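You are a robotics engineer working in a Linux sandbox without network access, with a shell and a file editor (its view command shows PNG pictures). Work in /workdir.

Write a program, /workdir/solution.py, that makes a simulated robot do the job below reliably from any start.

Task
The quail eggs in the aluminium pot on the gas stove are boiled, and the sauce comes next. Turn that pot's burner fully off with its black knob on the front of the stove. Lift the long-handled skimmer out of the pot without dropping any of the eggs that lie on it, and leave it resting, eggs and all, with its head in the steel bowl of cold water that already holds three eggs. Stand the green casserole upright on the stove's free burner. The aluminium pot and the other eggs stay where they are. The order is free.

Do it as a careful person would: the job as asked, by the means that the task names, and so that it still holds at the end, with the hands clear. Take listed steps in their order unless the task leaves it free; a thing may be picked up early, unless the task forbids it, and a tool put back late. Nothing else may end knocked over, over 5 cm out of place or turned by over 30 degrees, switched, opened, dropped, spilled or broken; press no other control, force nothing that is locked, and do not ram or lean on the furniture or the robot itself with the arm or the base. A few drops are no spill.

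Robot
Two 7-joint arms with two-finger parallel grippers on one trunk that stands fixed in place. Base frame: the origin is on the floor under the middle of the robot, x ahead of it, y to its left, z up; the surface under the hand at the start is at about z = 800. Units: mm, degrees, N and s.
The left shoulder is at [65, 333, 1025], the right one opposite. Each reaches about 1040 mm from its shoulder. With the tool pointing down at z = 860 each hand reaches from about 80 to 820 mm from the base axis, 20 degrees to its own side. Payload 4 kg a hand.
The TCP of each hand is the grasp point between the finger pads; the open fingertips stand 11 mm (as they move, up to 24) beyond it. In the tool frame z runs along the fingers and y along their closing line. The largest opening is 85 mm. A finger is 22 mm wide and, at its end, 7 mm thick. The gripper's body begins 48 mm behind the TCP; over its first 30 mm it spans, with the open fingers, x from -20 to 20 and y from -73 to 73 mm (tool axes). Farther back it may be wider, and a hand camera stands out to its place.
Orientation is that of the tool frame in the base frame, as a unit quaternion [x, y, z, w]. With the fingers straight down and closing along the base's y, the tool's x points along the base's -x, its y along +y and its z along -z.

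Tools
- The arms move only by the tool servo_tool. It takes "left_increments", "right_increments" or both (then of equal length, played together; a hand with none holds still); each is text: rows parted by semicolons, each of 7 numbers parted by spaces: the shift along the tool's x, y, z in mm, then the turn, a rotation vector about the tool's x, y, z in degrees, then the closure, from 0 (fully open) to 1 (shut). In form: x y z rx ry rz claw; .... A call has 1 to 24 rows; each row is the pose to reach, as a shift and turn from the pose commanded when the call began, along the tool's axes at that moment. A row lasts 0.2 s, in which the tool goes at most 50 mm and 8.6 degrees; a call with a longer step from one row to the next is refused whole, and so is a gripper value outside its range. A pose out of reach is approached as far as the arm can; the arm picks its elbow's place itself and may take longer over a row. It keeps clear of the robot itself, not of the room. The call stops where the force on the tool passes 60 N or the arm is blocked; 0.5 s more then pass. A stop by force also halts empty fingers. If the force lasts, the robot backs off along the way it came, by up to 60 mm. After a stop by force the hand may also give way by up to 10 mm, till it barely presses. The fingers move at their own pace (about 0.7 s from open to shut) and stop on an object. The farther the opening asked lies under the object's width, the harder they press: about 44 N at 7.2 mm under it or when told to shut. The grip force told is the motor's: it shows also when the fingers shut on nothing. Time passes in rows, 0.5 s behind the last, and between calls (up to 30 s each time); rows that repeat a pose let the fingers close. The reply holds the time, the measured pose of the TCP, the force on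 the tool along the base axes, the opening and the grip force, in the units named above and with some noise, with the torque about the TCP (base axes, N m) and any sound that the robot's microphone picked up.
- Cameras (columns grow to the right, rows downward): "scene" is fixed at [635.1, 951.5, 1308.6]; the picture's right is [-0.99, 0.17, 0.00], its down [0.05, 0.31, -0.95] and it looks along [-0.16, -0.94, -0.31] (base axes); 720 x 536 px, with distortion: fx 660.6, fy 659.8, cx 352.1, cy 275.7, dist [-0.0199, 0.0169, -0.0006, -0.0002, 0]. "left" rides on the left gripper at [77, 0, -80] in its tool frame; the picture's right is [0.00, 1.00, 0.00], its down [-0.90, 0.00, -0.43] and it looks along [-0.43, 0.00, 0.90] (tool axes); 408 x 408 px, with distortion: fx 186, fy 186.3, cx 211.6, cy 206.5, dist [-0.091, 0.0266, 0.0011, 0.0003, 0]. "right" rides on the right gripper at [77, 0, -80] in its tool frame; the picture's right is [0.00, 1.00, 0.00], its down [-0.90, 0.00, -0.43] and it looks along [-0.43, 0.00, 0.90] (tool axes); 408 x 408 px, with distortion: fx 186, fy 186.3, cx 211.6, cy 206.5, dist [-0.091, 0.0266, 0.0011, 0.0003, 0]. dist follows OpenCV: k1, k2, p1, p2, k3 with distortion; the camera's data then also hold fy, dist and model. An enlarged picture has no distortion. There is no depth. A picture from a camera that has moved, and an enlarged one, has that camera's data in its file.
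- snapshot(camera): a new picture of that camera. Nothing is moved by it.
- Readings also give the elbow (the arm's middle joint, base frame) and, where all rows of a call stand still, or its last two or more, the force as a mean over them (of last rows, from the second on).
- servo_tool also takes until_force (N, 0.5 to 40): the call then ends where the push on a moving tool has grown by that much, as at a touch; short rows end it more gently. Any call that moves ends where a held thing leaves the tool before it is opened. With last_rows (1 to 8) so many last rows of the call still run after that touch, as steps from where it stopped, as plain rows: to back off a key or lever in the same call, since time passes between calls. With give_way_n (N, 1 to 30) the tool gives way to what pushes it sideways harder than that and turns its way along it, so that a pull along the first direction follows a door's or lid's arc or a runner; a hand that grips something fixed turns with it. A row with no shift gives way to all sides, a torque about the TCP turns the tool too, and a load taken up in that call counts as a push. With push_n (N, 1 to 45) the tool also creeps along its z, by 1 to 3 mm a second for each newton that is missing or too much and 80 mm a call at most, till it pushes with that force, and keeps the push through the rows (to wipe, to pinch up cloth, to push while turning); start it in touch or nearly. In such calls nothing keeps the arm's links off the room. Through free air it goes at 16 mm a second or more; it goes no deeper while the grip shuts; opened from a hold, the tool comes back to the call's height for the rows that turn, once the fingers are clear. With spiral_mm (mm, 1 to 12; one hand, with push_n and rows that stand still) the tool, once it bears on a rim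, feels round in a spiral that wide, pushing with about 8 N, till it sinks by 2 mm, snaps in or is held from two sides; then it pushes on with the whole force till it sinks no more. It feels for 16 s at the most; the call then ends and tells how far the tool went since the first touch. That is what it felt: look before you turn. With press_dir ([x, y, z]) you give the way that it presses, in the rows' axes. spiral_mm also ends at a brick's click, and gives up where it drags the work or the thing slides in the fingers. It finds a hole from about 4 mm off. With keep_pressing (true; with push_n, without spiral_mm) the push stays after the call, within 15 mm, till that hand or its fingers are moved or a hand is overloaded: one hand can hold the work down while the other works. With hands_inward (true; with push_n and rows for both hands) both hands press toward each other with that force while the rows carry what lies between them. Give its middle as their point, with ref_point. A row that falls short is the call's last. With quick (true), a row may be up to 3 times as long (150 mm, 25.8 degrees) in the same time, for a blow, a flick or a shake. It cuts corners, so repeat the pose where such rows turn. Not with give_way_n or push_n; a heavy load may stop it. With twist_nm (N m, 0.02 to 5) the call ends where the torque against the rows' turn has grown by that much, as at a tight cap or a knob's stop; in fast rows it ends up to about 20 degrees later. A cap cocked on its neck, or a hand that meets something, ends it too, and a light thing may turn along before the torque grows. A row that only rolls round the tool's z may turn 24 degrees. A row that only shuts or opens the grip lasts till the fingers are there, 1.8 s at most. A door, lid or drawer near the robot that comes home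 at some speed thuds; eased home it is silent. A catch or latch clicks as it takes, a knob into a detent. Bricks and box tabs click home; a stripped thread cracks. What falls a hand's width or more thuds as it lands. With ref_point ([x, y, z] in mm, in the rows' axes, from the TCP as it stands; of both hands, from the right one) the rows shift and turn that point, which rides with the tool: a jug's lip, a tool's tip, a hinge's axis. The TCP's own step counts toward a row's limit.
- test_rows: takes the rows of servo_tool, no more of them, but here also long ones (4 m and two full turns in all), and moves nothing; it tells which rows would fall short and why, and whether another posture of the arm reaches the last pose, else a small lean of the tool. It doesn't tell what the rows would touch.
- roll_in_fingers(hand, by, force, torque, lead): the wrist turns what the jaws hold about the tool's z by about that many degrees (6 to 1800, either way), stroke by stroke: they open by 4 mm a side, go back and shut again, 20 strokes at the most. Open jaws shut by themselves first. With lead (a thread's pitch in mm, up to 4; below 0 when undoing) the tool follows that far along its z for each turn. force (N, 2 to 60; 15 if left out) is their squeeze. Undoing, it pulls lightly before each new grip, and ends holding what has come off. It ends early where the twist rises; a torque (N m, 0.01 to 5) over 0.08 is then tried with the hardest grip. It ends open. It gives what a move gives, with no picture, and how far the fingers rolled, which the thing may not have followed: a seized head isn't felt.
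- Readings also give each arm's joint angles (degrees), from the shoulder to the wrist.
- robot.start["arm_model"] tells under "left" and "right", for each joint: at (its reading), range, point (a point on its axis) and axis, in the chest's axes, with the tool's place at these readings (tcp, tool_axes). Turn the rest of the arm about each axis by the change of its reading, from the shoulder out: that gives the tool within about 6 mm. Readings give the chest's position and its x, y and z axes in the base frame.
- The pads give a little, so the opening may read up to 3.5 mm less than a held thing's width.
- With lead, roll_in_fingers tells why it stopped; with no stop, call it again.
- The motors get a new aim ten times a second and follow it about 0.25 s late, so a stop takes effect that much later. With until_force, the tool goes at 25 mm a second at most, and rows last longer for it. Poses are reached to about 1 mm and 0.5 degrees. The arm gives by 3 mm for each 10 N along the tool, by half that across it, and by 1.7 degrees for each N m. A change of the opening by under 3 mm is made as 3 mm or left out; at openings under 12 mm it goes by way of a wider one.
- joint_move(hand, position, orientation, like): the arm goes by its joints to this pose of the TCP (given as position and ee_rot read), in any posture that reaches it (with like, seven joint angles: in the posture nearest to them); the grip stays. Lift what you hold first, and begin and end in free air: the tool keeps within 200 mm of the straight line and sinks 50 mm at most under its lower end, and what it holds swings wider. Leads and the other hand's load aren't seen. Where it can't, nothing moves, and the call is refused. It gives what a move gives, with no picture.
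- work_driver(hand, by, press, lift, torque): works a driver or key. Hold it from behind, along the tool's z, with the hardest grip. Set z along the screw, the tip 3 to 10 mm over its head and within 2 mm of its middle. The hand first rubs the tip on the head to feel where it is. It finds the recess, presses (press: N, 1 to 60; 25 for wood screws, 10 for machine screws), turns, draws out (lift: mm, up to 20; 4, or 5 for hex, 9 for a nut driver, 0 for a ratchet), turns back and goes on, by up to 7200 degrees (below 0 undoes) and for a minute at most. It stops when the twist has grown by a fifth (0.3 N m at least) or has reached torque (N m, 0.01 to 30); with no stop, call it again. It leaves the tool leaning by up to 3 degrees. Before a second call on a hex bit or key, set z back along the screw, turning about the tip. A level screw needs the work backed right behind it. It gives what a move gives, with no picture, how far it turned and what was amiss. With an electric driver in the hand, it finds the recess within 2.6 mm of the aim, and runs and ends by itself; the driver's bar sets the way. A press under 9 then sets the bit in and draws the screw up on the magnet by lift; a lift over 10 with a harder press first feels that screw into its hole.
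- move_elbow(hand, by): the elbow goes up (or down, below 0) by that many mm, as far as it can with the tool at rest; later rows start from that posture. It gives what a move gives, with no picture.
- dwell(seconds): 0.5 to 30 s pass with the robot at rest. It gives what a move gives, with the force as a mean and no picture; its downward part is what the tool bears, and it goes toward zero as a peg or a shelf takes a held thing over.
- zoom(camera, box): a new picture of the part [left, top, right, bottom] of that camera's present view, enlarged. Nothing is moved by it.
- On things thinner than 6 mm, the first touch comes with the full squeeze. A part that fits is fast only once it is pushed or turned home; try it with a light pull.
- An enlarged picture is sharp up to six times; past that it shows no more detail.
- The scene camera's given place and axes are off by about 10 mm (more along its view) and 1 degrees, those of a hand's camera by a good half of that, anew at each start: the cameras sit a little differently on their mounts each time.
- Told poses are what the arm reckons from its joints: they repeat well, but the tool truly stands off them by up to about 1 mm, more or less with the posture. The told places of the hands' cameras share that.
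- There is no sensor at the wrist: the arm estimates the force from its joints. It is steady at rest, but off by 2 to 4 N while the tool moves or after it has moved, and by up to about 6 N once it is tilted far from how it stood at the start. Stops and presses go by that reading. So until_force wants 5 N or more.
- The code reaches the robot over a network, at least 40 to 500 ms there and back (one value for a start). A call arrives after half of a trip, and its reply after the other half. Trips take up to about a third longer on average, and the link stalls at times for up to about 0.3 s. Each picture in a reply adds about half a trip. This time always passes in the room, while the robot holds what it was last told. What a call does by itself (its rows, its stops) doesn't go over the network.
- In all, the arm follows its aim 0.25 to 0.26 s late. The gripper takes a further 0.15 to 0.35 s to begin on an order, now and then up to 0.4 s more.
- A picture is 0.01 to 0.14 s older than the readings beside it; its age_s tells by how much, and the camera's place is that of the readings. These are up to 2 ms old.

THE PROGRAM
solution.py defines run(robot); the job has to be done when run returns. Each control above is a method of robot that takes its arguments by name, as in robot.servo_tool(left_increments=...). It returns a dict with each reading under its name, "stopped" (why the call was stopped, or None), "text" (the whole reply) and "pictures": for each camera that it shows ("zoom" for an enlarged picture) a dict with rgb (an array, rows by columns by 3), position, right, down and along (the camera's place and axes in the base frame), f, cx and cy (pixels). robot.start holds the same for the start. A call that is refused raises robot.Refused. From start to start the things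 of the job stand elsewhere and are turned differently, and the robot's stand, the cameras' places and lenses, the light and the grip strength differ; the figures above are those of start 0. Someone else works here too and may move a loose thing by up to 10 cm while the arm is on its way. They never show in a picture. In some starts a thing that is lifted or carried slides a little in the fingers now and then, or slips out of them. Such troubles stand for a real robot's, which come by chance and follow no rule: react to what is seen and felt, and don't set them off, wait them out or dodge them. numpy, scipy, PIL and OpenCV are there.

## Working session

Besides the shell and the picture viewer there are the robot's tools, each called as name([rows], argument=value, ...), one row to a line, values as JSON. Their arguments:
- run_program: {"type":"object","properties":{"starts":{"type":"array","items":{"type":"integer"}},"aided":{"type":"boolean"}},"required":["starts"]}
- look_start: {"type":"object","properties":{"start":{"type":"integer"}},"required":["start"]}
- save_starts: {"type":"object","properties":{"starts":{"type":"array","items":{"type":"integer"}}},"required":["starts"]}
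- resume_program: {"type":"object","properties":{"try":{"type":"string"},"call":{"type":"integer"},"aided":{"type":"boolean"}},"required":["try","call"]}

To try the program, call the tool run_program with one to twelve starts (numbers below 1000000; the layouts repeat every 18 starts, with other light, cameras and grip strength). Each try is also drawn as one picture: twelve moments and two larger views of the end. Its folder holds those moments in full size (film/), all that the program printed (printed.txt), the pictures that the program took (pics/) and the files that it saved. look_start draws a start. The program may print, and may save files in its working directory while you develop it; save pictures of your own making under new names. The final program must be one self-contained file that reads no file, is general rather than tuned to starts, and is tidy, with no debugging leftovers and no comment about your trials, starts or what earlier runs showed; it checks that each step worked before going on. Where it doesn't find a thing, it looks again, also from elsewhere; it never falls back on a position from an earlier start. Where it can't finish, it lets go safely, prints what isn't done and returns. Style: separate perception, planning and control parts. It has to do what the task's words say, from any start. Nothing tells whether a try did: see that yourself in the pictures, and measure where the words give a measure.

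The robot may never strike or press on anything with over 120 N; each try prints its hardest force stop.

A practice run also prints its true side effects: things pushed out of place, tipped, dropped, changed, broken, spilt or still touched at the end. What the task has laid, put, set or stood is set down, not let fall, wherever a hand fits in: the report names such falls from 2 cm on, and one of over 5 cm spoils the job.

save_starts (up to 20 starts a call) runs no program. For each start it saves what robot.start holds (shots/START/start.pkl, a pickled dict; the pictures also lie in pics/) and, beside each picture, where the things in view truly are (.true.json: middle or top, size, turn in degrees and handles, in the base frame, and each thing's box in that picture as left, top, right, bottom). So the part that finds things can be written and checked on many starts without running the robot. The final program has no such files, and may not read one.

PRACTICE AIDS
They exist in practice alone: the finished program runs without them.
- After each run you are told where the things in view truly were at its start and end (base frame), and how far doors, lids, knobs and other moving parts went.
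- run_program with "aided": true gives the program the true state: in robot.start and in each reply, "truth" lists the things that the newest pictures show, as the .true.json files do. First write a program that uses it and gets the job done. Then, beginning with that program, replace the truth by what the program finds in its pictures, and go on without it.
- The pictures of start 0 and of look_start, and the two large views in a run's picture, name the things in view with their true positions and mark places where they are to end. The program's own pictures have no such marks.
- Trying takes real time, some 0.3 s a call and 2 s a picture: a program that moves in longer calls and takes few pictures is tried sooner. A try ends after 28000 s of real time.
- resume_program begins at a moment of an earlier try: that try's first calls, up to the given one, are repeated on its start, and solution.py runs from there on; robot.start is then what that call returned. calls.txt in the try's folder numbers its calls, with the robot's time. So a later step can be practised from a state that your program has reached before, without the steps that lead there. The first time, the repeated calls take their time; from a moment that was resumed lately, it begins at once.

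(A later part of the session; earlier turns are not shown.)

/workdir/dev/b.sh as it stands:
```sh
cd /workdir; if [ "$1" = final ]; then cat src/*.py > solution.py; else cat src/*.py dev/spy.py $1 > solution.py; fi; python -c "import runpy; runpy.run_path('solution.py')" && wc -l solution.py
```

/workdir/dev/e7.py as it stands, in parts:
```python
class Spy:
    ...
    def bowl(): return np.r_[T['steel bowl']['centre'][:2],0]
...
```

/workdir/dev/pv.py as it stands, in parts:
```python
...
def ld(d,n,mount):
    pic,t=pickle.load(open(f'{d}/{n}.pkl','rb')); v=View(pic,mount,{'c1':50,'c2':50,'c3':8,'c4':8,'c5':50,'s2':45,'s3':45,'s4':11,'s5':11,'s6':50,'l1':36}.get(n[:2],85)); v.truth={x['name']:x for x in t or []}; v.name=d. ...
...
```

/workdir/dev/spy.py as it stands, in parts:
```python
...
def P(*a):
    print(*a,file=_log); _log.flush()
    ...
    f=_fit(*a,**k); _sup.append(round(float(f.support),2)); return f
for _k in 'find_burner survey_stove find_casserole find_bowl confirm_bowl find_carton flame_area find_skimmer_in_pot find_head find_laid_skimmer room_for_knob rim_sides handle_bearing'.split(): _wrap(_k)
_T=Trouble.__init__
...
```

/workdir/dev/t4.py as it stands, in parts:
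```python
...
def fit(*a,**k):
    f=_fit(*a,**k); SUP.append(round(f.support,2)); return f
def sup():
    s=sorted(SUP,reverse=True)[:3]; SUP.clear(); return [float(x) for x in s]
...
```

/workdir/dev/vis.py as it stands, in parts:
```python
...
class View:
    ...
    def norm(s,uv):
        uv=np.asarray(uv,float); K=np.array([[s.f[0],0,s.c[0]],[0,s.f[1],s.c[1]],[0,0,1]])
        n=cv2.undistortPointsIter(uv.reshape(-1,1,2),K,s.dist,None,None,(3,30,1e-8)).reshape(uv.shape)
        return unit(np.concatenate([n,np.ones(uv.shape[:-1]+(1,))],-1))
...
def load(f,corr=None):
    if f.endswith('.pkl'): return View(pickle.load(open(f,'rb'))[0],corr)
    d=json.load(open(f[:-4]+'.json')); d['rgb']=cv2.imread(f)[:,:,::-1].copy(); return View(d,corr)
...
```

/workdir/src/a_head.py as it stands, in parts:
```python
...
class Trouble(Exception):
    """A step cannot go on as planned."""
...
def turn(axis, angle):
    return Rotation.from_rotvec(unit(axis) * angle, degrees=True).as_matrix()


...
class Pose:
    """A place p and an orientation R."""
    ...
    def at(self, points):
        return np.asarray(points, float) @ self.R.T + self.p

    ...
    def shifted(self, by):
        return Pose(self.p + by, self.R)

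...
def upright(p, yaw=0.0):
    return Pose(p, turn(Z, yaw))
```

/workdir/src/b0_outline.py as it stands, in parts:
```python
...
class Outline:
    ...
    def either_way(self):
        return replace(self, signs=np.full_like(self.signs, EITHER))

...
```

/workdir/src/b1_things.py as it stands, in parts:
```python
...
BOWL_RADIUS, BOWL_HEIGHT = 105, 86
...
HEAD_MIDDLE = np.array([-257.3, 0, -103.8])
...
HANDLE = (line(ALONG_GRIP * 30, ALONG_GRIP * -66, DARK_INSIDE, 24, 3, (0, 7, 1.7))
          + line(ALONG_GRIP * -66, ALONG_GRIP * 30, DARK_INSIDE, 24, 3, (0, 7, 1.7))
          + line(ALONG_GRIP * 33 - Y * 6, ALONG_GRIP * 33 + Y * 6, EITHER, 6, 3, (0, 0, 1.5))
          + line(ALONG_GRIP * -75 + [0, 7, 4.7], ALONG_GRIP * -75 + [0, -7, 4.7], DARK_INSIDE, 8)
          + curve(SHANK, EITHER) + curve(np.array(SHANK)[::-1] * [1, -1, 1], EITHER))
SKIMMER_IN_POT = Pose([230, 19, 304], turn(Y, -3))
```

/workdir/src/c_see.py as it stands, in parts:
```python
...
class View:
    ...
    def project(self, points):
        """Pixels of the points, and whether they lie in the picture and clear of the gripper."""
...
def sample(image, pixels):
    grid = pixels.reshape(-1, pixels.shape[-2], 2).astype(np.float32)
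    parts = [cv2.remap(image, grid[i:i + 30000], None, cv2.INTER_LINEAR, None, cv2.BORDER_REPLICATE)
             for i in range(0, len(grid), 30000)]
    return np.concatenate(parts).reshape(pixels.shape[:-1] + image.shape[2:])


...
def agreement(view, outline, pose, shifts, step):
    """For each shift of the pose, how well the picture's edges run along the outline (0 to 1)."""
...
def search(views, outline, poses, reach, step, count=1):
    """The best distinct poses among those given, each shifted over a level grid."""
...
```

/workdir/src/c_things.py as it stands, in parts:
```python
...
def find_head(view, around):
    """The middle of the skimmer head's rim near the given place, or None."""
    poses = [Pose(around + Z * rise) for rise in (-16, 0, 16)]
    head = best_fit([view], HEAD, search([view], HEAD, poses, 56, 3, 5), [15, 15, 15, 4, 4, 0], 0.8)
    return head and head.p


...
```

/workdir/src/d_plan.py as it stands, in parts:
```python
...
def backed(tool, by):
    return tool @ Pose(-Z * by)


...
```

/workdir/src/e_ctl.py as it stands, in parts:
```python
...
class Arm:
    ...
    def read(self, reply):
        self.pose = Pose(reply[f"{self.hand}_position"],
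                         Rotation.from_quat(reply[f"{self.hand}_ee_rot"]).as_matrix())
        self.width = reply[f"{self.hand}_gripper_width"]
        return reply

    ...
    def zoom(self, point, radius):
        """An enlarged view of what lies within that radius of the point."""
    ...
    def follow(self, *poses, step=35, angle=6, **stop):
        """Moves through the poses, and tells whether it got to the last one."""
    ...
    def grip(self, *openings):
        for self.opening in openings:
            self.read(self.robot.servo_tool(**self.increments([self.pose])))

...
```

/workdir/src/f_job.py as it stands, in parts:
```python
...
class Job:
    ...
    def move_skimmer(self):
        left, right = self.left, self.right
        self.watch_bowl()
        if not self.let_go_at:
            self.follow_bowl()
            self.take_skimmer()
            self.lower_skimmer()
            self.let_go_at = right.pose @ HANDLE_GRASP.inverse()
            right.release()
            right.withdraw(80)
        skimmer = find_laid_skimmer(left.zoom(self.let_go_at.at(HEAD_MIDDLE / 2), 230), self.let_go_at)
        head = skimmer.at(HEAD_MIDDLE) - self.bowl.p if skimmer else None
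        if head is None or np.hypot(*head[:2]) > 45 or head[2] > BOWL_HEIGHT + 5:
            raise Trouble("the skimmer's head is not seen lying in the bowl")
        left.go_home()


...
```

```bash
cd /workdir; cat > dev/t7.py <<'EOF'
__name__='x'; exec(open('/workdir/dev/t4.py').read())
import re
exec(open('/workdir/src/d_plan.py').read())
AG=[]
def find_laid_skimmer(view, released):
    shape = HANDLE.either_way()
    poses = [released @ Pose([0, 0, 0], turn(Z, yaw)) for yaw in range(-12, 13, 3)]
    found = fit([view], shape, search([view], shape, poses, 45, 2)[0], [10, 10, 2, 8, 1, 4], (4, 2.5, 2))
    AG[:]=[round(float(agreement(view, shape, found.pose, np.zeros((1,3)), 2)[0]),2)]
    return found.pose
def egg_area(view, bowl):
    gx, gy = np.meshgrid(*[np.arange(-70, 71, 1.0)] * 2)
    points = bowl + np.stack([gx, gy, np.full_like(gx, 55)], -1)
    colours = sample(view.rgb, view.project(points)[0]) + 15
    tint = cv2.GaussianBlur(np.log(colours[..., 1] / colours[..., 2]), (0, 0), 2)
    light = np.log(colours.mean(2))
    rough = np.sqrt(cv2.GaussianBlur((cv2.GaussianBlur(light,(0,0),1.2)-cv2.GaussianBlur(light,(0,0),4))**2,(0,0),4))
    inside = np.hypot(gx, gy) < 70
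    return tint - np.percentile(tint[inside], 25), rough, colours, inside
tiles=[]
for d in sorted(glob.glob('/workdir/runs/01[567]_*')):
    L=open(d+'/dbg.txt').read().split('\n')
    i=[k for k,l in enumerate(L) if 'find_laid' in l][0]
    n=int([l for l in L[:i] if ' zoom ' in l][-1].split()[0])
    p=eval(re.search(r't [\d.]+ (\[.*?\])',[l for l in L[:i] if 'servo r' in l and ' w 20.' in l][-1]).group(1))
    br=float([l for l in L[:i] if 'handle_bearing' in l][-1].split()[2])
    b=np.array(eval(re.search(r'P\((\[.*?\])',[l for l in L[:i] if 'confirm_bowl' in l][-1]).group(1)))
    v=ld(d,'p%03d'%n,np.zeros(6)); v.opening=85; t0=time.time()
    rel=Pose(p,turn(Z,br)@turn(Y,9))
    s=find_laid_skimmer(v,rel); print(d[-7:],s and (s.at(HEAD_MIDDLE)-b,round(s.tilt)),sup(),AG,round(time.time()-t0,1),end=' ')
    t,r,c,ins=egg_area(v,b); print('eggs',((t>0.07)&ins).sum(),end=' ')
    for k in (-3,-2):
        n=int([l for l in L[:i] if "snapshot {'camera': 'left'}" in l][k].split()[0]); v=ld(d,'p%03d'%n,np.zeros(6)); s=find_laid_skimmer(v,rel); print('absent',sup()[:1],AG,end=' ')
    t,r,c,ins=egg_area(v,b); print('eggs',((t>0.07)&ins).sum())
EOF
python dev/t7.py
```

```text
start16 (array([ 0. , 23.2, 62.9]), 9) [0.82] [0.58] 0.9 eggs 7130 absent [0.45] [0.14] absent [0.37] [0.12] eggs 1905
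_start3 (array([ 4.9, 32.9, 60.3]), 9) [0.99] [0.69] 0.9 eggs 7292 absent [0.43] [0.06] absent [0.5] [0.06] eggs 1926
_start5 (array([-4. , 29.7, 67.2]), 9) [0.9] [0.58] 0.8 eggs 6947 absent [0.5] [0.06] absent [0.52] [0.06] eggs 1627
start36 (array([-1.8, 27.9, 65. ]), 9) [0.96] [0.63] 0.9 eggs 6908 absent [0.43] [0.09] absent [0.48] [0.05] eggs 1943
start37 (array([-0.7, 31.1, 67.6]), 9) [0.96] [0.55] 0.9 eggs 6825 absent [0.45] [0.03] absent [0.49] [0.03] eggs 1904
start38 (array([ 0.9, 27. , 68.4]), 8) [0.96] [0.64] 0.9 eggs 6873 absent [0.51] [0.08] absent [0.45] [0.05] eggs 1914
start40 (array([-3.1, 31.8, 63.7]), 9) [0.74] [0.49] 1.0 eggs 6854 absent [0.34] [0.08] absent [0.33] [0.09] eggs 1915
start42 (array([-11. ,  36. ,  66.2]), 10) [0.91] [0.65] 1.0 eggs 6415 absent [0.56] [0.13] absent [0.57] [0.13] eggs 2196
start43 (array([-1.4, 22.3, 61.2]), 9) [0.93] [0.56] 1.0 eggs 7477 absent [0.51] [0.07] absent [0.52] [0.07] eggs 1756
start44 (array([ 1.8, 20.9, 61.6]), 9) [0.7] [0.49] 1.0 eggs 6592 absent [0.5] [0.05] absent [0.48] [0.05] eggs 1453
start45 (array([-13.9,  36.5,  63.3]), 9) [0.85] [0.51] 0.9 eggs 6586 absent [0.46] [0.04] absent [0.45] [0.04] eggs 2109
start46 (array([ 0.8, 20.3, 60.6]), 9) [0.96] [0.59] 1.0 eggs 6802 absent [0.44] [0.05] absent [0.43] [0.06] eggs 2613
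start47 (array([ 3.9, 19.1, 59.3]), 9) [0.9] [0.66] 1.0 eggs 6865 absent [0.24] [0.05] absent [0.26] [0.04] eggs 1520
start48 (array([ 4.5, 30.5, 66.6]), 9) [0.99] [0.68] 0.9 eggs 7280 absent [0.44] [0.06] absent [0.52] [0.06] eggs 1698
start49 (array([-4.5, 24. , 64.1]), 9) [0.65] [0.46] 1.0 eggs 7036 absent [0.6] [0.04] absent [0.48] [0.04] eggs 1693
start39 (array([-6.8, 37.7, 66.1]), 9) [0.67] [0.53] 1.0 eggs 5342 absent [0.54] [0.07] absent [0.51] [0.07] eggs 1400
start41 (array([-2.6, 31. , 76.5]), 9) [0.94] [0.59] 1.0 eggs 7351 absent [0.49] [0.06] absent [0.57] [0.06] eggs 1718
start50 (array([-1.2, 16. , 71.9]), 10) [0.78] [0.55] 1.0 eggs 6399 absent [0.45] [0.05] absent [0.45] [0.05] eggs 1524
start51 (array([-11.6,  42.2,  68.1]), 10) [0.93] [0.52] 1.0 eggs 5665 absent [0.45] [0.04] absent [0.5] [0.05] eggs 2132
start52 (array([-4.2, -0. , 52.8]), 9) [0.78] [0.53] 1.0 eggs 7453 absent [0.54] [0.04] absent [0.5] [0.03] eggs 2236
start53 (array([-1.2, 18.1, 65.8]), 9) [0.93] [0.64] 0.9 eggs 7123 absent [0.54] [0.06] absent [0.5] [0.06] eggs 1985
```

```bash
cd /workdir; python - <<'EOF'
def sub(f,a,b):
    s=open(f).read(); assert s.count(a)==1,(f,a,s.count(a)); open(f,'w').write(s.replace(a,b))
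s=open('src/c_things.py').read()
i=s.index('def find_laid_skimmer')
s=s[:i]+'''def find_laid_skimmer(view, released):
    """The skimmer, told by its handle, after it has settled from the pose it was let go in."""
    shape = HANDLE.either_way()
    poses = [released @ upright([0, 0, 0], yaw) for yaw in range(-12, 13, 3)]
    for pose in search([view], shape, poses, 45, 2):
        settled = fit([view], shape, pose, [10, 10, 2, 8, 1, 4], (4, 2.5, 2)).pose
        if agreement(view, shape, settled, np.zeros((1, 3)), 2)[0] > 0.28:
            return settled
    return None


def egg_area(view, bowl):
    """The area in mm2 that eggs cover in the bowl; they are yellower than its steel."""
    x, y = np.meshgrid(*[np.arange(-75.0, 76.0)] * 2)
    points = bowl.p + np.stack([x, y, np.full_like(x, 55)], -1)
    _, green, blue = np.moveaxis(sample(view.rgb, view.project(points)[0]) + 15, -1, 0)
    tint = cv2.GaussianBlur(np.log(green / blue), (0, 0), 2)[np.hypot(x, y) < 75]
    return float((tint > np.percentile(tint, 25) + 0.07).sum())


'''
s=s.replace('[15, 15, 15, 4, 4, 0], 0.8)','[15, 15, 15, 4, 4, 0], 0.76)')
open('src/c_things.py','w').write(s)
sub('src/f_job.py','''        skimmer = find_laid_skimmer(left.zoom(self.let_go_at.at(HEAD_MIDDLE / 2), 230), self.let_go_at)
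        head = skimmer.at(HEAD_MIDDLE) - self.bowl.p if skimmer else None
        if head is None or np.hypot(*head[:2]) > 45 or head[2] > BOWL_HEIGHT + 5:
            raise Trouble("the skimmer's head is not seen lying in the bowl")
''','''        view = left.zoom(self.let_go_at.at(HEAD_MIDDLE * 0.6), 250)
        skimmer = find_laid_skimmer(view, self.let_go_at)
        if not skimmer or np.linalg.norm((skimmer.at(HEAD_MIDDLE) - self.bowl.p)[:2]) > 60:
            raise Trouble("the skimmer is not seen lying with its head in the bowl")
        if egg_area(view, self.bowl) < LOADED_AREA:
            raise Trouble("the skimmer's eggs are not seen in the bowl")
''')
sub('src/b1_things.py','''SKIMMER_IN_POT = ''','''LOADED_AREA = 4000  # mm2; the skimmer's eggs cover more than this, the bowl's own three far less
SKIMMER_IN_POT = ''')
sub('dev/spy.py','find_laid_skimmer room','find_laid_skimmer egg_area room')
EOF
cat > dev/faultA.py <<'EOF'

# ---- fault injection: casserole
F={'moved':0,'slip':0,'off':0}
_loc=Job.locate_casserole
def _l(s):
    _loc(s)
    if F['moved']==0:
        F['moved']=1; s.casserole=s.casserole.shifted(np.array([55.,-75,0])); P('FAULT moved')
Job.locate_casserole=_l
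_mv=Arm.move
def _m(s,*poses,**k):
    if s.trail and F['slip']==0 and s.hand=='right':
        F['slip']=1; P('FAULT slip')
        up=s.pose.shifted(Z*25)
        _mv(s,up,step=6); s.grip(25); s.grip(0)
    return _mv(s,*poses,**k)
Arm.move=_m
_cr=casserole_route
_sd=Arm.set_down
def _d(s,pose):
    if F['off']==0 and pose.p[2]>1000:
        F['off']=1; P('FAULT off'); pose=pose.shifted(np.array([-15.,28,0])); s.follow(pose.shifted(Z*40),step=8)
    return _sd(s,pose)
Arm.set_down=_d
EOF
cat > dev/faultB.py <<'EOF'

# ---- fault injection: skimmer
F={'slip':0,'back':0,'bowl':0}
_mv=Arm.move
def _m(s,*poses,**k):
    if s.trail and F['slip']==0 and s.hand=='right' and s.pose.p[2]>1090 and k.get('step')==3:
        F['slip']=1; P('FAULT slip')
        _mv(s,s.pose.shifted(Z*10),step=3); s.grip(40); s.follow(backed(s.pose,50)); s.grip(0)
        raise Trouble('it slipped (injected)')
    return _mv(s,*poses,**k)
Arm.move=_m
_fh=find_head
def find_head(*a):
    if F['back']==0:
        F['back']=1; P('FAULT back'); raise Trouble('injected while holding')
    return _fh(*a)
_fb=Job.follow_bowl
def _f(s):
    b=_fb(s)
    if F['bowl']==0 and s.right.holding:
        F['bowl']=1; P('FAULT bowl'); s.bowl=s.bowl.shifted(np.array([40.,-85,0]))
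    return b
Job.follow_bowl=_f
EOF
sh dev/b.sh dev/faultA.py
```

```text
1127 solution.py
```

run_program(starts=[3,14,9], aided=true)

```text
start 3: the program ran to its end; ended at 348 s after 174 calls; force stops 0; side effects: none; picture: runs/018_start3/film.png
truly, at the start (base frame, mm): left burner knob middle [539.0, 250.0, 851.0], turned to 100.0 degrees (shut 0.0, open 160.0); skimmer middle [735.0, 163.0, 1042.0], turned -121.0 degrees; steel bowl middle [374.0, 371.0, 843.0], turned 180.0 degrees; green casserole middle [339.0, -126.0, 865.0], turned -83.0 degrees; right burner top [765.0, -118.0, 928.0], turned -90.0 degrees; right burner knob middle [539.0, -118.0, 851.0], turned to 0.0 degrees (shut 0.0, open 160.0); lid middle [510.0, -350.0, 931.0], turned -100.0 degrees; single cream carton middle [510.0, -350.0, 866.0], turned -100.0 degrees; quail egg middle [758.0, 272.0, 981.0], turned 59.0 degrees; aluminium pot middle [765.0, 250.0, 984.0], turned -90.0 degrees
truly, at the end (base frame, mm): left burner knob middle [540.0, 250.0, 851.0], turned to 0.0 degrees (shut 0.0, open 160.0); skimmer middle [378.0, 281.0, 892.0], turned -86.0 degrees; steel bowl middle [374.0, 371.0, 843.0], turned 180.0 degrees; green casserole middle [753.0, -95.0, 993.0], turned 132.0 degrees; quail egg middle [392.0, 425.0, 844.0], turned -3.0 degrees; quail egg middle [363.0, 431.0, 843.0], turned 79.0 degrees; quail egg middle [337.0, 421.0, 847.0], turned 82.0 degrees; quail egg middle [400.0, 401.0, 840.0], turned 149.0 degrees; quail egg middle [359.0, 401.0, 838.0], turned -14.0 degrees; quail egg middle [332.0, 389.0, 844.0], turned 92.0 degrees; quail egg middle [387.0, 374.0, 838.0], turned -124.0 degrees; quail egg middle [357.0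, 376.0, 835.0], turned 156.0 degrees; right burner knob middle [540.0, -118.0, 851.0], turned to 0.0 degrees (shut 0.0, open 160.0)
truly, parts that move: left burner knob turns from 0 (shut) to 160 (open) degrees: 100 at the start, -0 to 100 on the way, 0 at the end; right burner knob turns from 0 (shut) to 160 (open) degrees: 0 at the start, 0 to 0 on the way, 0 at the end; top counter unit drawer slides from 0 (shut) to 475 (open) mm: 0 at the start, 0 to 0 on the way, 0 at the end; second counter unit drawer slides from 0 (shut) to 475 (open) mm: 0 at the start, 0 to 0 on the way, 0 at the end
trouble: the left hand did not get through
Done: turning the burner off.
trouble: it slipped out of the right hand
trouble: no side of the casserole can be reached
trouble: the casserole does not stand on the middle of the burner
trouble: the casserole was not seen
Not done: standing the casserole on the free burner (the casserole was not seen).
Done: laying the skimmer in the bowl.

start 14: the program ran to its end; ended at 443 s after 219 calls; force stops 1, the hardest at 60 N; side effects: cream tipped; cream was pushed out of place; picture: runs/018_start14/film.png
truly, at the start (base frame, mm): left burner knob middle [539.0, 250.0, 851.0], turned to 100.0 degrees (shut 0.0, open 160.0); skimmer middle [735.0, 163.0, 1042.0], turned -121.0 degrees; steel bowl middle [314.0, 266.0, 843.0], turned 138.0 degrees; green casserole middle [332.0, -255.0, 865.0], turned 89.0 degrees; right burner top [765.0, -118.0, 928.0], turned -90.0 degrees; right burner knob middle [539.0, -118.0, 851.0], turned to 0.0 degrees (shut 0.0, open 160.0); lid middle [510.0, -350.0, 931.0], turned -100.0 degrees; single cream carton middle [510.0, -350.0, 866.0], turned -100.0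 degrees
truly, at the end (base frame, mm): left burner knob middle [539.0, 250.0, 851.0], turned to 0.0 degrees (shut 0.0, open 160.0); skimmer middle [329.0, 164.0, 898.0], turned -86.0 degrees; steel bowl middle [314.0, 266.0, 843.0], turned 138.0 degrees; green casserole middle [752.0, -95.0, 993.0], turned -129.0 degrees; right burner knob middle [539.0, -118.0, 851.0], turned to 0.0 degrees (shut 0.0, open 160.0); quail egg middle [338.0, 310.0, 853.0], turned -4.0 degrees; quail egg middle [309.0, 315.0, 855.0], turned 76.0 degrees; quail egg middle [284.0, 305.0, 861.0], turned 82.0 degrees; quail egg middle [346.0, 286.0, 848.0], turned 148.0 degrees; quail egg middle [304.0, 286.0, 849.0], turned -16.0 degrees; quail egg middle [279.0, 273.0, 856.0], turned 94.0 degrees; quail egg middle [334.0, 259.0, 845.0], turned -125.0 degrees; quail egg middle [304.0, 260.0, 846.0], turned 156.0 degrees
truly, parts that move: left burner knob turns from 0 (shut) to 160 (open) degrees: 100 at the start, 0 to 100 on the way, 0 at the end; right burner knob turns from 0 (shut) to 160 (open) degrees: 0 at the start, 0 to 0 on the way, 0 at the end; top counter unit drawer slides from 0 (shut) to 475 (open) mm: 0 at the start, 0 to 0 on the way, 0 at the end
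trouble: the stove was not made out
trouble: the stove was not made out
Done: turning the burner off.
trouble: the right hand did not get through
trouble: the casserole does not stand on the middle of the burner
trouble: the casserole was not seen
trouble: the casserole was not seen
Not done: standing the casserole on the free burner (the casserole was not seen).
Done: laying the skimmer in the bowl.

start 9: the program ran to its end; ended at 361 s after 166 calls; force stops 0; side effects: none; picture: runs/018_start9/film.png
truly, at the start (base frame, mm): left burner knob middle [539.0, 200.0, 851.0], turned to 100.0 degrees (shut 0.0, open 160.0); skimmer middle [735.0, 113.0, 1042.0], turned -121.0 degrees; steel bowl middle [376.0, 101.0, 843.0], turned 19.0 degrees; green casserole middle [380.0, -220.0, 865.0], turned -90.0 degrees; right burner top [765.0, -168.0, 928.0], turned -90.0 degrees; right burner knob middle [539.0, -168.0, 851.0], turned to 0.0 degrees (shut 0.0, open 160.0); lid middle [510.0, -400.0, 931.0], turned -100.0 degrees; single cream carton middle [510.0, -400.0, 866.0], turned -100.0 degrees
truly, at the end (base frame, mm): left burner knob middle [539.0, 200.0, 851.0], turned to 0.0 degrees (shut 0.0, open 160.0); skimmer middle [378.0, -1.0, 897.0], turned -87.0 degrees; steel bowl middle [376.0, 101.0, 843.0], turned 19.0 degrees; green casserole middle [752.0, -144.0, 993.0], turned 114.0 degrees; lid middle [510.0, -400.0, 931.0], turned -100.0 degrees; right burner knob middle [539.0, -168.0, 851.0], turned to 0.0 degrees (shut 0.0, open 160.0); single cream carton middle [510.0, -400.0, 866.0], turned -100.0 degrees
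truly, parts that move: left burner knob turns from 0 (shut) to 160 (open) degrees: 100 at the start, -0 to 100 on the way, 0 at the end; right burner knob turns from 0 (shut) to 160 (open) degrees: 0 at the start, 0 to 0 on the way, 0 at the end
Done: turning the burner off.
trouble: the casserole does not stand on the middle of the burner
trouble: the casserole was not seen
trouble: the casserole was not seen
trouble: the casserole was not seen
Not done: standing the casserole on the free burner (the casserole was not seen).
Done: laying the skimmer in the bowl.
```

```bash
cd /workdir; grep -v "TEXT" runs/018_start3/dbg.txt | sed -n '25,45p' | cut -c1-260; echo ......; grep -v TEXT runs/018_start3/dbg.txt | sed -n '/FAULT moved/,/FAULT off/p' | cut -c1-210
```

```text
   > survey_stove P([766.4, -118.7, 799.3] y-0 t0) [0.98, 0.92, 0.92] 0.3s
16 servo r t 28.2 [451.5, -6.0, 1063.3] F [0.0, -0.7, 1.0] w 85.2 0 J [-3, 21, -12, 128, -101, 60, 149]  
17 servo l t 31.4 [527.9, 255.9, 1057.2] F [-0.3, 0.7, -0.8] w 36.4 0 J [-2, 24, -17, 75, 7, 82, 166]  
18 snapshot {'camera': 'right'}
   > find_bowl P([378.8, 370.2, 801.0] y-0 t1) [0.97, 0.97, 0.94] 0.6s
   > room_for_knob None [] 0.0s
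19 servo l t 35.0 [528.7, 254.4, 920.1] F [0.3, 0.1, 0.5] w 36.4 0 J [-2, 30, -17, 92, 10, 59, 162]  
20 servo l t 38.6 [529.1, 250.2, 873.6] F [2.0, 0.0, -3.1] w 40.0 14 J [-1, 34, -15, 96, 10, 51, 162] 14 STOP stopped in row 15 (left hand): the force on the tool changed by as much as was asked; the commanded pose now lies on the row's line, as far along as t
      # left burner knob [[539.0, 250.0, 851.0], 62.9]
!! TROUBLE the left hand did not get through
21 servo l t 40.1 [529.2, 250.2, 873.8] F [0.7, 0.7, 1.0] w 50.0 0 J [-1, 34, -15, 96, 10, 51, 162]  
      # left burner knob [[539.0, 250.0, 851.0], 63.0]
22 servo l t 42.2 [528.5, 251.6, 956.1] F [0.5, -0.7, -1.2] w 50.0 0 J [-3, 28, -18, 89, 8, 64, 164]  
23 servo l t 44.2 [528.0, 252.0, 1180.0] F [1.3, 0.3, -1.0] w 50.0 0 J [-1, 24, -20, 52, 8, 104, 166]  
24 joint l t 46.3 [419.8, 480.0, 1180.1] F [0.2, 0.8, -0.8] w 50.0 0 J [-27, 11, -5, 70, 1, 99, 152]  
25 servo l t 47.7 [419.7, 480.1, 1180.1] F [0.3, 0.6, -0.8] w 84.8 0 J [-27, 11, -5, 70, 1, 99, 152]  
26 servo r t 49.8 [430.0, -79.8, 1086.0] F [-0.5, -0.6, -0.1] w 85.2 0 J [-13, 15, -7, 130, -88, 69, 144]  
27 servo r t 51.2 [429.9, -79.9, 1180.7] F [-1.1, 1.3, 0.6] w 85.2 0 J [-14, 4, -7, 120, -81, 73, 122]  
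28 joint r t 56.3 [420.5, -60.5, 1180.0] F [-1.2, -0.4, 0.9] w 85.2 0 J [32, 20, -9, 57, 3, 103, 141]  
29 servo r t 57.1 [420.5, -60.5, 1179.8] F [-1.3, -0.5, 1.0] w 85.2 0 J [32, 20, -9, 57, 3, 103, 141]  
30 servo r t 62.0 [451.0, -5.8, 1063.8] F [-1.9, -1.9, 1.5] w 85.2 0 J [2, 21, -6, 128, -101, 62, 148]  
......
FAULT moved
   > rim_sides [45, 40, 50, 25, 20, 35] [] 0.0s
51 test_rows every row is in reach
52 servo r t 105.9 [490.9, -105.9, 960.9] F [-1.3, -1.6, 1.8] w 50.3 0 J [33, 46, 5, 58, 3, 100, 106]  
53 snapshot {'camera': 'right'}
   > find_casserole P([340.2, -126.2, 799.7] y97 t0) [0.84, 0.84, 0.44] 1.3s
54 servo r t 108.5 [490.3, -104.8, 1030.3] F [-0.3, -3.3, -1.7] w 50.3 0 J [33, 44, 5, 48, 3, 111, 107]  
   > rim_sides [5, 10, 0, 15, -5, 20] [] 0.0s
55 test_rows every row is in reach
56 servo r t 111.2 [474.5, -115.1, 958.9] F [-2.0, 0.3, 1.9] w 50.3 0 J [28, 43, 11, 64, -13, 97, 78]  
57 snapshot {'camera': 'right'}
   > find_casserole P([339.1, -127.1, 798.7] y97 t0) [0.93, 0.93, 0.46] 1.3s
58 servo r t 116.4 [444.0, -118.2, 894.5] F [-0.5, -1.5, 2.0] w 50.0 0 J [30, 43, 11, 78, -14, 84, 80] 12 
59 servo r t 118.3 [444.7, -118.1, 894.6] F [1.1, -1.7, 1.2] w 6.8 32 J [30, 42, 11, 79, -13, 83, 80]  
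      # green casserole [[339.0, -123.0, 867.0], -85.0, 1]
FAULT slip
60 servo r t 120.1 [446.1, -117.5, 920.1] F [-1.7, -0.3, -8.2] w 8.0 32 J [29, 41, 11, 76, -13, 87, 79]  
      # green casserole [[340.0, -122.0, 888.0], -85.0, 1]
61 servo r t 121.4 [445.9, -117.7, 920.2] F [1.5, -1.6, -0.1] w 25.2 1 J [29, 41, 11, 75, -13, 88, 79]  
      # green casserole [[342.0, -123.0, 866.0], -85.0, 0]
62 servo r t 122.8 [444.6, -118.1, 919.9] F [0.1, -2.3, 0.9] w 4.4 30 J [29, 42, 11, 75, -13, 89, 79]  
      # green casserole [[332.0, -124.0, 867.0], -85.0, 2]
63 servo r t 124.1 [444.1, -117.8, 933.6] F [-2.1, -1.7, -3.8] w 3.6 29 J [30, 40, 11, 75, -13, 89, 78]  
      # green casserole [[336.0, -123.0, 873.0], -85.0, 6]
64 servo r t 127.8 [418.4, -195.6, 1056.0] F [-0.7, 0.4, 1.9] w 0.0 24 J [21, 22, 22, 84, -24, 95, 52]  STOP stopped in row 16 (right hand): the held thing left the tool; the commanded pose is now the measured 
      # left burner knob [[540.0, 250.0, 851.0], 0.0]
      # green casserole [[444.0, -228.0, 866.0], -135.0, 0]
      # right burner [[766.0, -118.0, 928.0], -90.0]
      # single cream carton [[510.0, -355.0, 868.0], -100.0, 5]
!! TROUBLE it slipped out of the right hand
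65 servo l t 128.7 [420.0, 480.1, 1180.2] F [-1.4, -0.1, -0.1] w 84.8 0 J [-28, 11, -7, 69, 1, 99, 152]  
      # green casserole [[444.0, -228.0, 865.0], -135.0, 0]
66 servo l t 129.5 [420.0, 480.1, 1180.2] F [-1.1, -0.4, -0.2] w 84.8 0 J [-28, 11, -7, 69, 1, 99, 152]  
67 joint l t 130.4 [420.0, 480.1, 1180.2] F [-1.3, 0.0, -0.2] w 84.8 0 J [-28, 11, -7, 69, 1, 99, 152]  
68 servo l t 131.3 [420.0, 480.1, 1180.2] F [-1.2, -0.2, -0.2] w 84.8 0 J [-28, 11, -7, 69, 1, 99, 152]  
69 servo r t 132.8 [418.3, -195.6, 1056.0] F [-1.2, 0.3, 1.8] w 20.1 0 J [21, 22, 22, 84, -24, 95, 52]  
70 servo r t 134.2 [418.3, -195.6, 1056.0] F [-1.0, 0.2, 2.0] w 34.9 0 J [21, 22, 22, 84, -24, 95, 52]  
71 servo r t 135.5 [418.3, -195.6, 1056.0] F [-0.9, 0.3, 2.0] w 50.0 0 J [21, 22, 22, 84, -24, 95, 52]  
72 servo r t 137.6 [442.2, -217.8, 1128.2] F [-1.8, -0.9, 0.5] w 50.0 0 J [16, 23, 22, 68, -24, 109, 50]  
73 servo r t 138.8 [442.5, -217.1, 1181.1] F [-1.5, 0.5, 0.2] w 50.0 0 J [11, 23, 14, 57, -23, 117, 44]  
74 joint r t 144.6 [419.8, -59.9, 1180.2] F [-0.5, -2.5, -1.7] w 50.0 0 J [32, 20, -8, 57, 3, 102, 141]  
75 servo r t 146.1 [419.8, -60.0, 1180.1] F [-0.6, -2.4, -1.7] w 84.8 0 J [32, 20, -8, 57, 3, 102, 141]  
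76 servo r t 146.9 [419.8, -60.0, 1180.1] F [-0.6, -2.6, -1.7] w 84.8 0 J [32, 20, -8, 57, 3, 102, 141]  
77 servo r t 147.8 [419.8, -60.0, 1180.1] F [-0.5, -2.5, -1.7] w 84.8 0 J [32, 20, -8, 57, 3, 102, 141]  
78 joint r t 148.8 [419.8, -60.0, 1180.1] F [-0.5, -2.4, -1.8] w 84.8 0 J [32, 20, -8, 57, 3, 102, 141]  
79 servo r t 149.6 [419.8, -60.0, 1180.1] F [-0.6, -2.4, -1.6] w 84.8 0 J [32, 20, -8, 57, 3, 102, 141]  
80 servo r t 150.5 [419.6, -59.7, 1180.3] F [-0.5, -3.1, -0.6] w 84.8 0 J [32, 21, -8, 57, 3, 103, 141]  
81 snapshot {'camera': 'right'}
   > find_casserole P([444.4, -227.4, 800.4] y45 t0) [0.97, 0.97, 0.43] 5.2s
   > find_bowl P([377.6, 367.2, 801.2] y0 t0) [0.94, 0.94, 0.44] 0.8s
   > find_carton P([509.6, -357.9, 800.0] y0 t0) [] 0.0s
   > rim_sides [-90, -190, -185] [] 0.0s
82 test_rows right hand would fall short: row 1, 2, 3, 4, 5, 6, 7, 8, 9, 10, 11, 12, 13, 14 (row 1: joint 6, 7 at its end (1 is at the shoulder
83 test_rows right hand would fall short: row 7, 8, 9 (row 7: joint 6, 7 at its end (1 is at the shoulder); short by 169.0 mm and 5.0 degrees; 
84 test_rows right hand would fall short: row 7, 8, 9 (row 7: joint 6, 7 at its end (1 is at the shoulder); short by 186.0 mm and 3.0 degrees; 
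!! TROUBLE no side of the casserole can be reached
85 servo l t 158.2 [420.0, 480.1, 1180.2] F [-0.4, -0.2, -0.7] w 84.8 0 J [-28, 11, -7, 69, 1, 99, 152]  
86 servo l t 159.0 [420.0, 480.1, 1180.2] F [-0.4, -0.2, -0.7] w 84.8 0 J [-28, 11, -7, 69, 1, 99, 152]  
87 joint l t 159.9 [420.0, 480.1, 1180.2] F [-0.4, 0.0, -0.7] w 84.8 0 J [-28, 11, -7, 69, 1, 99, 152]  
88 servo l t 160.8 [420.0, 480.1, 1180.2] F [-0.4, -0.3, -0.6] w 84.8 0 J [-28, 11, -7, 69, 1, 99, 152]  
89 servo r t 162.2 [419.8, -59.9, 1180.2] F [-0.5, -3.1, -0.8] w 50.0 0 J [32, 21, -8, 57, 3, 103, 141]  
90 servo r t 163.1 [419.8, -59.9, 1180.2] F [-0.6, -3.2, -0.6] w 50.0 0 J [32, 21, -8, 57, 3, 103, 141]  
91 joint r t 164.1 [419.8, -59.9, 1179.7] F [-2.8, -3.0, 0.0] w 50.0 0 J [32, 20, -8, 57, 3, 103, 141]  
92 servo r t 165.5 [419.8, -59.8, 1179.8] F [-3.2, -2.5, 1.1] w 84.8 0 J [32, 20, -8, 57, 3, 103, 141]  
93 servo r t 166.4 [419.8, -59.8, 1179.7] F [-3.1, -2.5, 1.1] w 84.8 0 J [32, 20, -8, 57, 3, 103, 141]  
94 servo r t 167.3 [419.8, -59.8, 1179.7] F [-3.2, -2.7, 1.0] w 84.8 0 J [32, 20, -8, 57, 3, 103, 141]  
95 joint r t 168.2 [419.8, -60.0, 1179.8] F [-2.4, -3.1, 1.4] w 84.8 0 J [30, 20, -11, 57, 4, 103, 140]  
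96 servo r t 169.1 [419.8, -59.8, 1179.7] F [-2.2, -2.8, 1.4] w 84.8 0 J [30, 20, -11, 57, 4, 103, 140]  
97 servo r t 170.0 [419.8, -59.9, 1179.8] F [-2.3, -2.7, 1.5] w 84.8 0 J [30, 20, -11, 57, 4, 103, 140]  
98 snapshot {'camera': 'right'}
   > find_casserole P([444.2, -227.5, 800.4] y45 t0) [0.97, 0.97, 0.4] 5.7s
   > find_bowl P([377.4, 367.1, 801.1] y0 t0) [0.94, 0.94, 0.5] 0.9s
   > find_carton P([508.8, -358.3, 800.0] y0 t0) [] 0.0s
   > rim_sides [-90, -190, -185] [] 0.0s
99 test_rows every row is in reach
100 servo r t 182.5 [439.9, -301.5, 1059.9] F [-2.6, 0.5, 0.2] w 50.0 0 J [3, 17, 21, 89, -25, 90, 58]  
101 servo r t 184.8 [443.2, -363.3, 960.6] F [-0.5, -0.2, 0.5] w 50.0 0 J [-3, 22, 27, 103, -32, 73, 43]  
102 snapshot {'camera': 'right'}
   > find_casserole P([443.7, -227.7, 799.1] y45 t0) [0.85, 0.85, 0.57] 1.3s
103 servo r t 190.0 [444.0, -333.3, 894.9] F [-2.9, 0.5, 3.6] w 50.0 0 J [-1, 27, 25, 110, -38, 62, 48] 12 
104 servo r t 191.9 [443.2, -333.8, 894.3] F [-5.5, -0.3, 2.5] w 7.7 32 J [0, 27, 25, 110, -37, 61, 47]  
      # green casserole [[446.0, -228.0, 867.0], -137.0, 1]
      # single cream carton [[510.0, -357.0, 868.0], -100.0, 6]
105 servo r t 194.7 [444.7, -334.3, 936.0] F [-0.5, 0.9, -8.7] w 7.7 32 J [-1, 24, 26, 107, -35, 68, 43]  
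      # green casserole [[450.0, -227.0, 912.0], -139.0, 3]
      # single cream carton [[510.0, -350.0, 866.0], -100.0, 0]
106 servo r t 200.5 [544.6, -255.2, 1079.6] F [-1.1, 2.2, -7.9] w 7.7 31 J [27, 11, 33, 95, -25, 59, -42]  
      # green casserole [[636.0, -199.0, 1054.0], 166.0, 2]
107 servo r t 204.6 [661.4, -119.7, 1063.3] F [-0.1, -0.3, -8.2] w 7.7 32 J [46, 32, 39, 70, -15, 60, -101]  
      # green casserole [[768.0, -125.0, 1039.0], 132.0, 2]
FAULT off
```

```bash
cd /workdir; grep -v "TEXT" runs/018_start14/dbg.txt | grep -E "^ +>|TROUB|FAULT|snapshot|zoom|STOP|carton|casserole" | head -70 | cut -c1-230
```

```text
      # green casserole [[332.0, -255.0, 865.0], 89.0, 0]
      # single cream carton [[510.0, -350.0, 866.0], -100.0, 0]
6 snapshot {'camera': 'right'}
   > find_burner P([757.1, -126.5, 794.4] y0 t0) [0.9, 0.28, 0.23] 0.5s
8 snapshot {'camera': 'right'}
10 snapshot {'camera': 'right'}
12 snapshot {'camera': 'right'}
15 zoom {'camera': 'right', 'box': [143, 137, 279, 273]}
   > survey_stove None [0.47, 0.46, 0.46] 0.4s
!! TROUBLE the stove was not made out
29 snapshot {'camera': 'right'}
   > find_burner P([754.6, -126.9, 804.3] y0 t0) [0.94, 0.24, 0.2] 0.5s
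31 snapshot {'camera': 'right'}
33 snapshot {'camera': 'right'}
35 snapshot {'camera': 'right'}
38 zoom {'camera': 'right', 'box': [143, 137, 277, 271]}
   > survey_stove None [0.47, 0.47, 0.45] 0.4s
!! TROUBLE the stove was not made out
52 snapshot {'camera': 'right'}
   > find_burner P([754.2, -127.8, 803.2] y0 t0) [0.93, 0.29, 0.23] 0.5s
54 snapshot {'camera': 'right'}
56 snapshot {'camera': 'right'}
58 snapshot {'camera': 'right'}
61 zoom {'camera': 'right', 'box': [143, 138, 277, 272]}
   > survey_stove P([765.2, -118.0, 799.7] y0 t0) [0.91, 0.9, 0.44] 0.4s
64 snapshot {'camera': 'right'}
   > find_bowl P([316.7, 266.7, 799.4] y0 t0) [0.96, 0.96, 0.39] 0.6s
   > room_for_knob None [] 0.0s
76 snapshot {'camera': 'right'}
   > flame_area 0.0 [] 0.0s
82 snapshot {'camera': 'right'}
   > find_casserole P([333.2, -254.0, 800.4] y89 t0) [0.96, 0.96, 0.39] 5.6s
   > find_bowl P([317.5, 264.3, 801.3] y-0 t0) [0.94, 0.94, 0.48] 1.0s
   > find_carton P([508.7, -346.0, 800.0] y0 t0) [] 0.0s
FAULT moved
   > rim_sides [30, 35, 40, 25, 20, -40] [] 0.0s
      # green casserole [[335.0, -315.0, 865.0], 89.0, 0]
85 snapshot {'camera': 'right'}
      # green casserole [[336.0, -318.0, 865.0], 89.0, 0]
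   > find_casserole P([336.6, -318.8, 799.0] y89 t0) [0.87, 0.41, 0.4] 1.5s
      # green casserole [[338.0, -353.0, 865.0], 89.0, 0]
   > rim_sides [20, 25, 30, 35, 40, 15] [] 0.0s
89 snapshot {'camera': 'right'}
   > find_casserole P([337.8, -353.1, 798.9] y89 t0) [0.95, 0.42, 0.36] 1.6s
   > rim_sides [30, 35, 40, -25, -30, -35] [] 0.0s
93 snapshot {'camera': 'right'}
   > find_casserole P([338.4, -353.3, 799.0] y89 t0) [0.96, 0.35, 0.33] 1.3s
      # green casserole [[339.0, -352.0, 867.0], 89.0, 1]
FAULT slip
      # green casserole [[338.0, -352.0, 894.0], 89.0, 2]
      # green casserole [[339.0, -352.0, 866.0], 89.0, 0]
      # green casserole [[332.0, -357.0, 867.0], 89.0, 1]
      # green casserole [[333.0, -355.0, 872.0], 89.0, 6]
      # green casserole [[377.0, -348.0, 992.0], -10.0, 20]
101 servo r t 180.0 [595.5, -208.5, 1111.2] F [-1.0, -0.5, -7.0] w 9.9 34 J [45, 19, 49, 83, -24, 63, -72]  STOP stopped in row 24 (right hand): the force on the tool passed its limit at 60 N (the readings are from after the stop)
      # green casserole [[670.0, -189.0, 1002.0], -106.0, 33]
      # single cream carton [[592.0, -405.0, 828.0], 171.0, 91]
!! TROUBLE the right hand did not get through
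      # green casserole [[670.0, -192.0, 1003.0], -106.0, 33]
      # green casserole [[670.0, -193.0, 1003.0], -106.0, 33]
      # green casserole [[518.0, -285.0, 981.0], -54.0, 27]
      # green casserole [[351.0, -388.0, 962.0], 9.0, 38]
      # green casserole [[376.0, -358.0, 904.0], 69.0, 39]
      # green casserole [[328.0, -361.0, 865.0], 89.0, 0]
110 servo r t 206.4 [431.0, -301.3, 925.6] F [1.1, -0.4, 0.0] w 5.7 34 J [19, 34, 12, 89, 3, 82, 112] 6 STOP stopped in row 2 (right hand): the force on the tool changed by as much as was asked; the commanded pose now lies on the 
      # green casserole [[328.0, -361.0, 866.0], 89.0, 0]
111 servo r t 207.6 [431.4, -301.1, 925.4] F [0.2, -0.2, -0.4] w 5.7 34 J [18, 35, 12, 88, 3, 83, 113] 6 STOP stopped in row 3 (right hand): the force on the tool changed by as much as was asked; the commanded pose now lies on the
112 servo r t 208.8 [431.5, -300.9, 925.3] F [-0.1, -0.7, -0.4] w 5.7 33 J [18, 35, 12, 88, 3, 83, 112] 6 STOP stopped in row 2 (right hand): the force on the tool changed by as much as was asked; the commanded pose now lies on th
      # green casserole [[328.0, -361.0, 865.0], 89.0, 0]
125 snapshot {'camera': 'right'}
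```

```bash
cd /workdir; python - <<'EOF'
import json,glob
t=json.load(open(glob.glob('shots/0/pics/*scene.true.json')[0]))
for x in (t if isinstance(t,list) else t.get('things',t)):
    if 'knob' in x['name'] or 'cass' in x['name'] or 'carton' in x['name']: print(x)
EOF
for d in runs/01[5678]_*; do echo -n "${d:5} "; grep -m1 "# left burner knob" $d/dbg.txt | cut -c26-50 | tr '\n' ' '; grep -m1 -E "servo l.* 14 *(STOP.*)?$" $d/dbg.txt | cut -c1-90; done
python - <<'EOF'
import cv2
ims=[]
for f in ['/workdir/runs/018_start3/p015.jpg','/workdir/runs/018_start14/p015.jpg']:
    im=cv2.imread(f); print(im.shape); ims.append(cv2.resize(im,(700,700),interpolation=cv2.INTER_CUBIC))
import numpy as np
cv2.imwrite('/workdir/dev/m.jpg',np.hstack(ims))
EOF
```

```text
{'name': 'left burner knob', 'centre': [539.0, 200.0, 851.0], 'handles': [[531.0, 200.0, 851.0]], 'moves': 'turns', 'axis': [-1.0, 0.0, 0.0], 'pivot': [549.0, 200.0, 851.0], 'now': 100.0, 'shut_open': [0.0, 160.0], 'box': [321, 405, 340, 432]}
{'name': 'green casserole', 'centre': [352.0, -67.0, 865.0], 'size': [316.0, 230.0, 131.0], 'yaw': -110.0, 'tilt': 0, 'foot_top_z': [800.0, 931.0], 'handles': [[399.0, 65.0, 920.0], [305.0, -199.0, 920.0]], 'box': [345, 262, 483, 377]}
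{'name': 'right burner knob', 'centre': [539.0, -168.0, 851.0], 'handles': [[531.0, -168.0, 851.0]], 'moves': 'turns', 'axis': [-1.0, 0.0, 0.0], 'pivot': [548.0, -168.0, 851.0], 'now': 0.0, 'shut_open': [0.0, 160.0], 'box': [296, 306, 308, 328]}
{'name': 'single cream carton', 'centre': [510.0, -400.0, 866.0], 'size': [57.0, 57.0, 133.0], 'yaw': -100.0, 'tilt': 0, 'foot_top_z': [800.0, 933.0], 'box': [288, 243, 316, 303]}
015_start16 [[539.0, 200.0, 851.0], 1 21 servo l t 36.8 [524.7, 205.7, 858.3] F [-0.4, -1.4, -0.6] w 36.0 0 J [4, 36, -18, 95, 1
015_start3 [[539.0, 250.0, 851.0], 1 20 servo l t 37.7 [525.6, 255.1, 858.0] F [-0.7, 0.8, -0.4] w 36.4 0 J [-1, 35, -16, 97, 1
015_start5 [[589.0, 200.0, 851.0], 1 20 servo l t 48.8 [576.3, 206.3, 856.3] F [0.5, -0.8, 1.3] w 36.0 0 J [4, 42, -16, 84, 12,
016_start36 [[539.0, 200.0, 851.0], 1 20 servo l t 44.5 [526.8, 205.8, 856.1] F [-1.2, 0.2, 3.0] w 36.3 0 J [4, 37, -17, 94, 13,
016_start37 [[539.0, 200.0, 851.0], 1 20 servo l t 36.0 [524.6, 205.6, 857.3] F [-1.0, -2.1, 1.8] w 36.4 0 J [4, 36, -17, 95, 13
016_start38 [[589.0, 150.0, 851.0], 1 20 servo l t 41.7 [577.2, 154.8, 855.4] F [0.3, -1.3, -0.5] w 36.0 0 J [9, 44, -17, 81, 14
016_start40 [[539.0, 200.0, 851.0], 1 20 servo l t 37.7 [525.4, 206.2, 856.6] F [0.3, -0.2, 0.3] w 35.5 0 J [4, 36, -17, 95, 13,
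016_start42 [[539.0, 200.0, 851.0], 1 20 servo l t 37.1 [525.5, 205.4, 855.8] F [0.0, 0.8, 0.6] w 36.0 0 J [4, 37, -17, 95, 13, 
016_start43 [[539.0, 200.0, 851.0], 1 20 servo l t 34.9 [527.4, 205.2, 855.8] F [-0.7, 1.1, 2.2] w 36.4 0 J [4, 37, -16, 94, 12,
016_start44 [[539.0, 200.0, 851.0], 1 20 servo l t 35.1 [524.8, 205.3, 854.9] F [0.4, -0.4, 0.8] w 36.4 0 J [4, 36, -16, 95, 12,
016_start45 [[539.0, 200.0, 851.0], 1 20 servo l t 37.2 [523.8, 208.6, 857.0] F [1.8, -1.8, -0.3] w 36.0 0 J [4, 36, -16, 95, 12
016_start46 [[589.0, 150.0, 851.0], 1 20 servo l t 39.1 [575.8, 156.7, 856.1] F [0.3, 0.0, 2.3] w 36.1 0 J [9, 43, -16, 81, 13, 
016_start47 [[539.0, 250.0, 851.0], 1 27 servo l t 55.1 [526.9, 257.7, 857.2] F [0.7, 0.7, 1.4] w 36.0 0 J [-1, 35, -14, 97, 11,
016_start48 [[539.0, 200.0, 851.0], 1 20 servo l t 40.3 [526.0, 205.0, 857.5] F [1.8, 0.5, 0.7] w 36.8 0 J [4, 37, -18, 94, 13, 
016_start49 [[539.0, 200.0, 851.0], 1 20 servo l t 35.5 [525.2, 205.9, 855.8] F [0.1, -2.0, 1.2] w 36.8 0 J [4, 37, -17, 95, 13,
017_start39 [[539.0, 250.0, 851.0], 1 20 servo l t 36.8 [525.0, 254.7, 858.2] F [0.6, 0.1, -1.2] w 36.5 0 J [-1, 35, -16, 97, 12
017_start41 [[589.0, 200.0, 851.0], 1 20 servo l t 42.8 [575.2, 206.9, 855.6] F [-0.8, 0.3, 0.4] w 36.4 0 J [4, 42, -16, 84, 12,
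017_start50 [[539.0, 250.0, 851.0], 1 20 servo l t 43.2 [523.8, 253.5, 856.6] F [-0.8, 0.2, -0.4] w 36.3 0 J [-1, 35, -16, 97, 1
017_start51 [[539.0, 150.0, 851.0], 1 20 servo l t 46.2 [527.3, 155.2, 856.9] F [-0.1, 0.2, -0.5] w 36.4 0 J [9, 38, -18, 91, 14
017_start52 [[539.0, 200.0, 851.0], 1 21 servo l t 37.7 [528.5, 207.0, 858.1] F [-0.5, -0.6, -0.3] w 36.5 0 J [3, 37, -17, 94, 1
017_start53 [[539.0, 150.0, 851.0], 1 20 servo l t 38.4 [526.8, 155.9, 858.1] F [2.1, 0.3, 0.2] w 36.4 0 J [9, 38, -18, 91, 14, 
018_start14 [[539.0, 250.0, 851.0], 1 66 servo l t 110.9 [526.1, 255.9, 856.2] F [1.0, -1.0, 1.2] w 36.0 0 J [-2, 36, -17, 97, 1
018_start3 [[539.0, 250.0, 851.0], 1 20 servo l t 38.6 [529.1, 250.2, 873.6] F [2.0, 0.0, -3.1] w 40.0 14 J [-1, 34, -15, 96, 1
018_start9 [[539.0, 200.0, 851.0], 1 20 servo l t 43.1 [527.2, 206.9, 856.2] F [0.4, 0.6, 1.1] w 36.0 0 J [4, 37, -16, 94, 13, 
(408, 408, 3)
(408, 408, 3)
```

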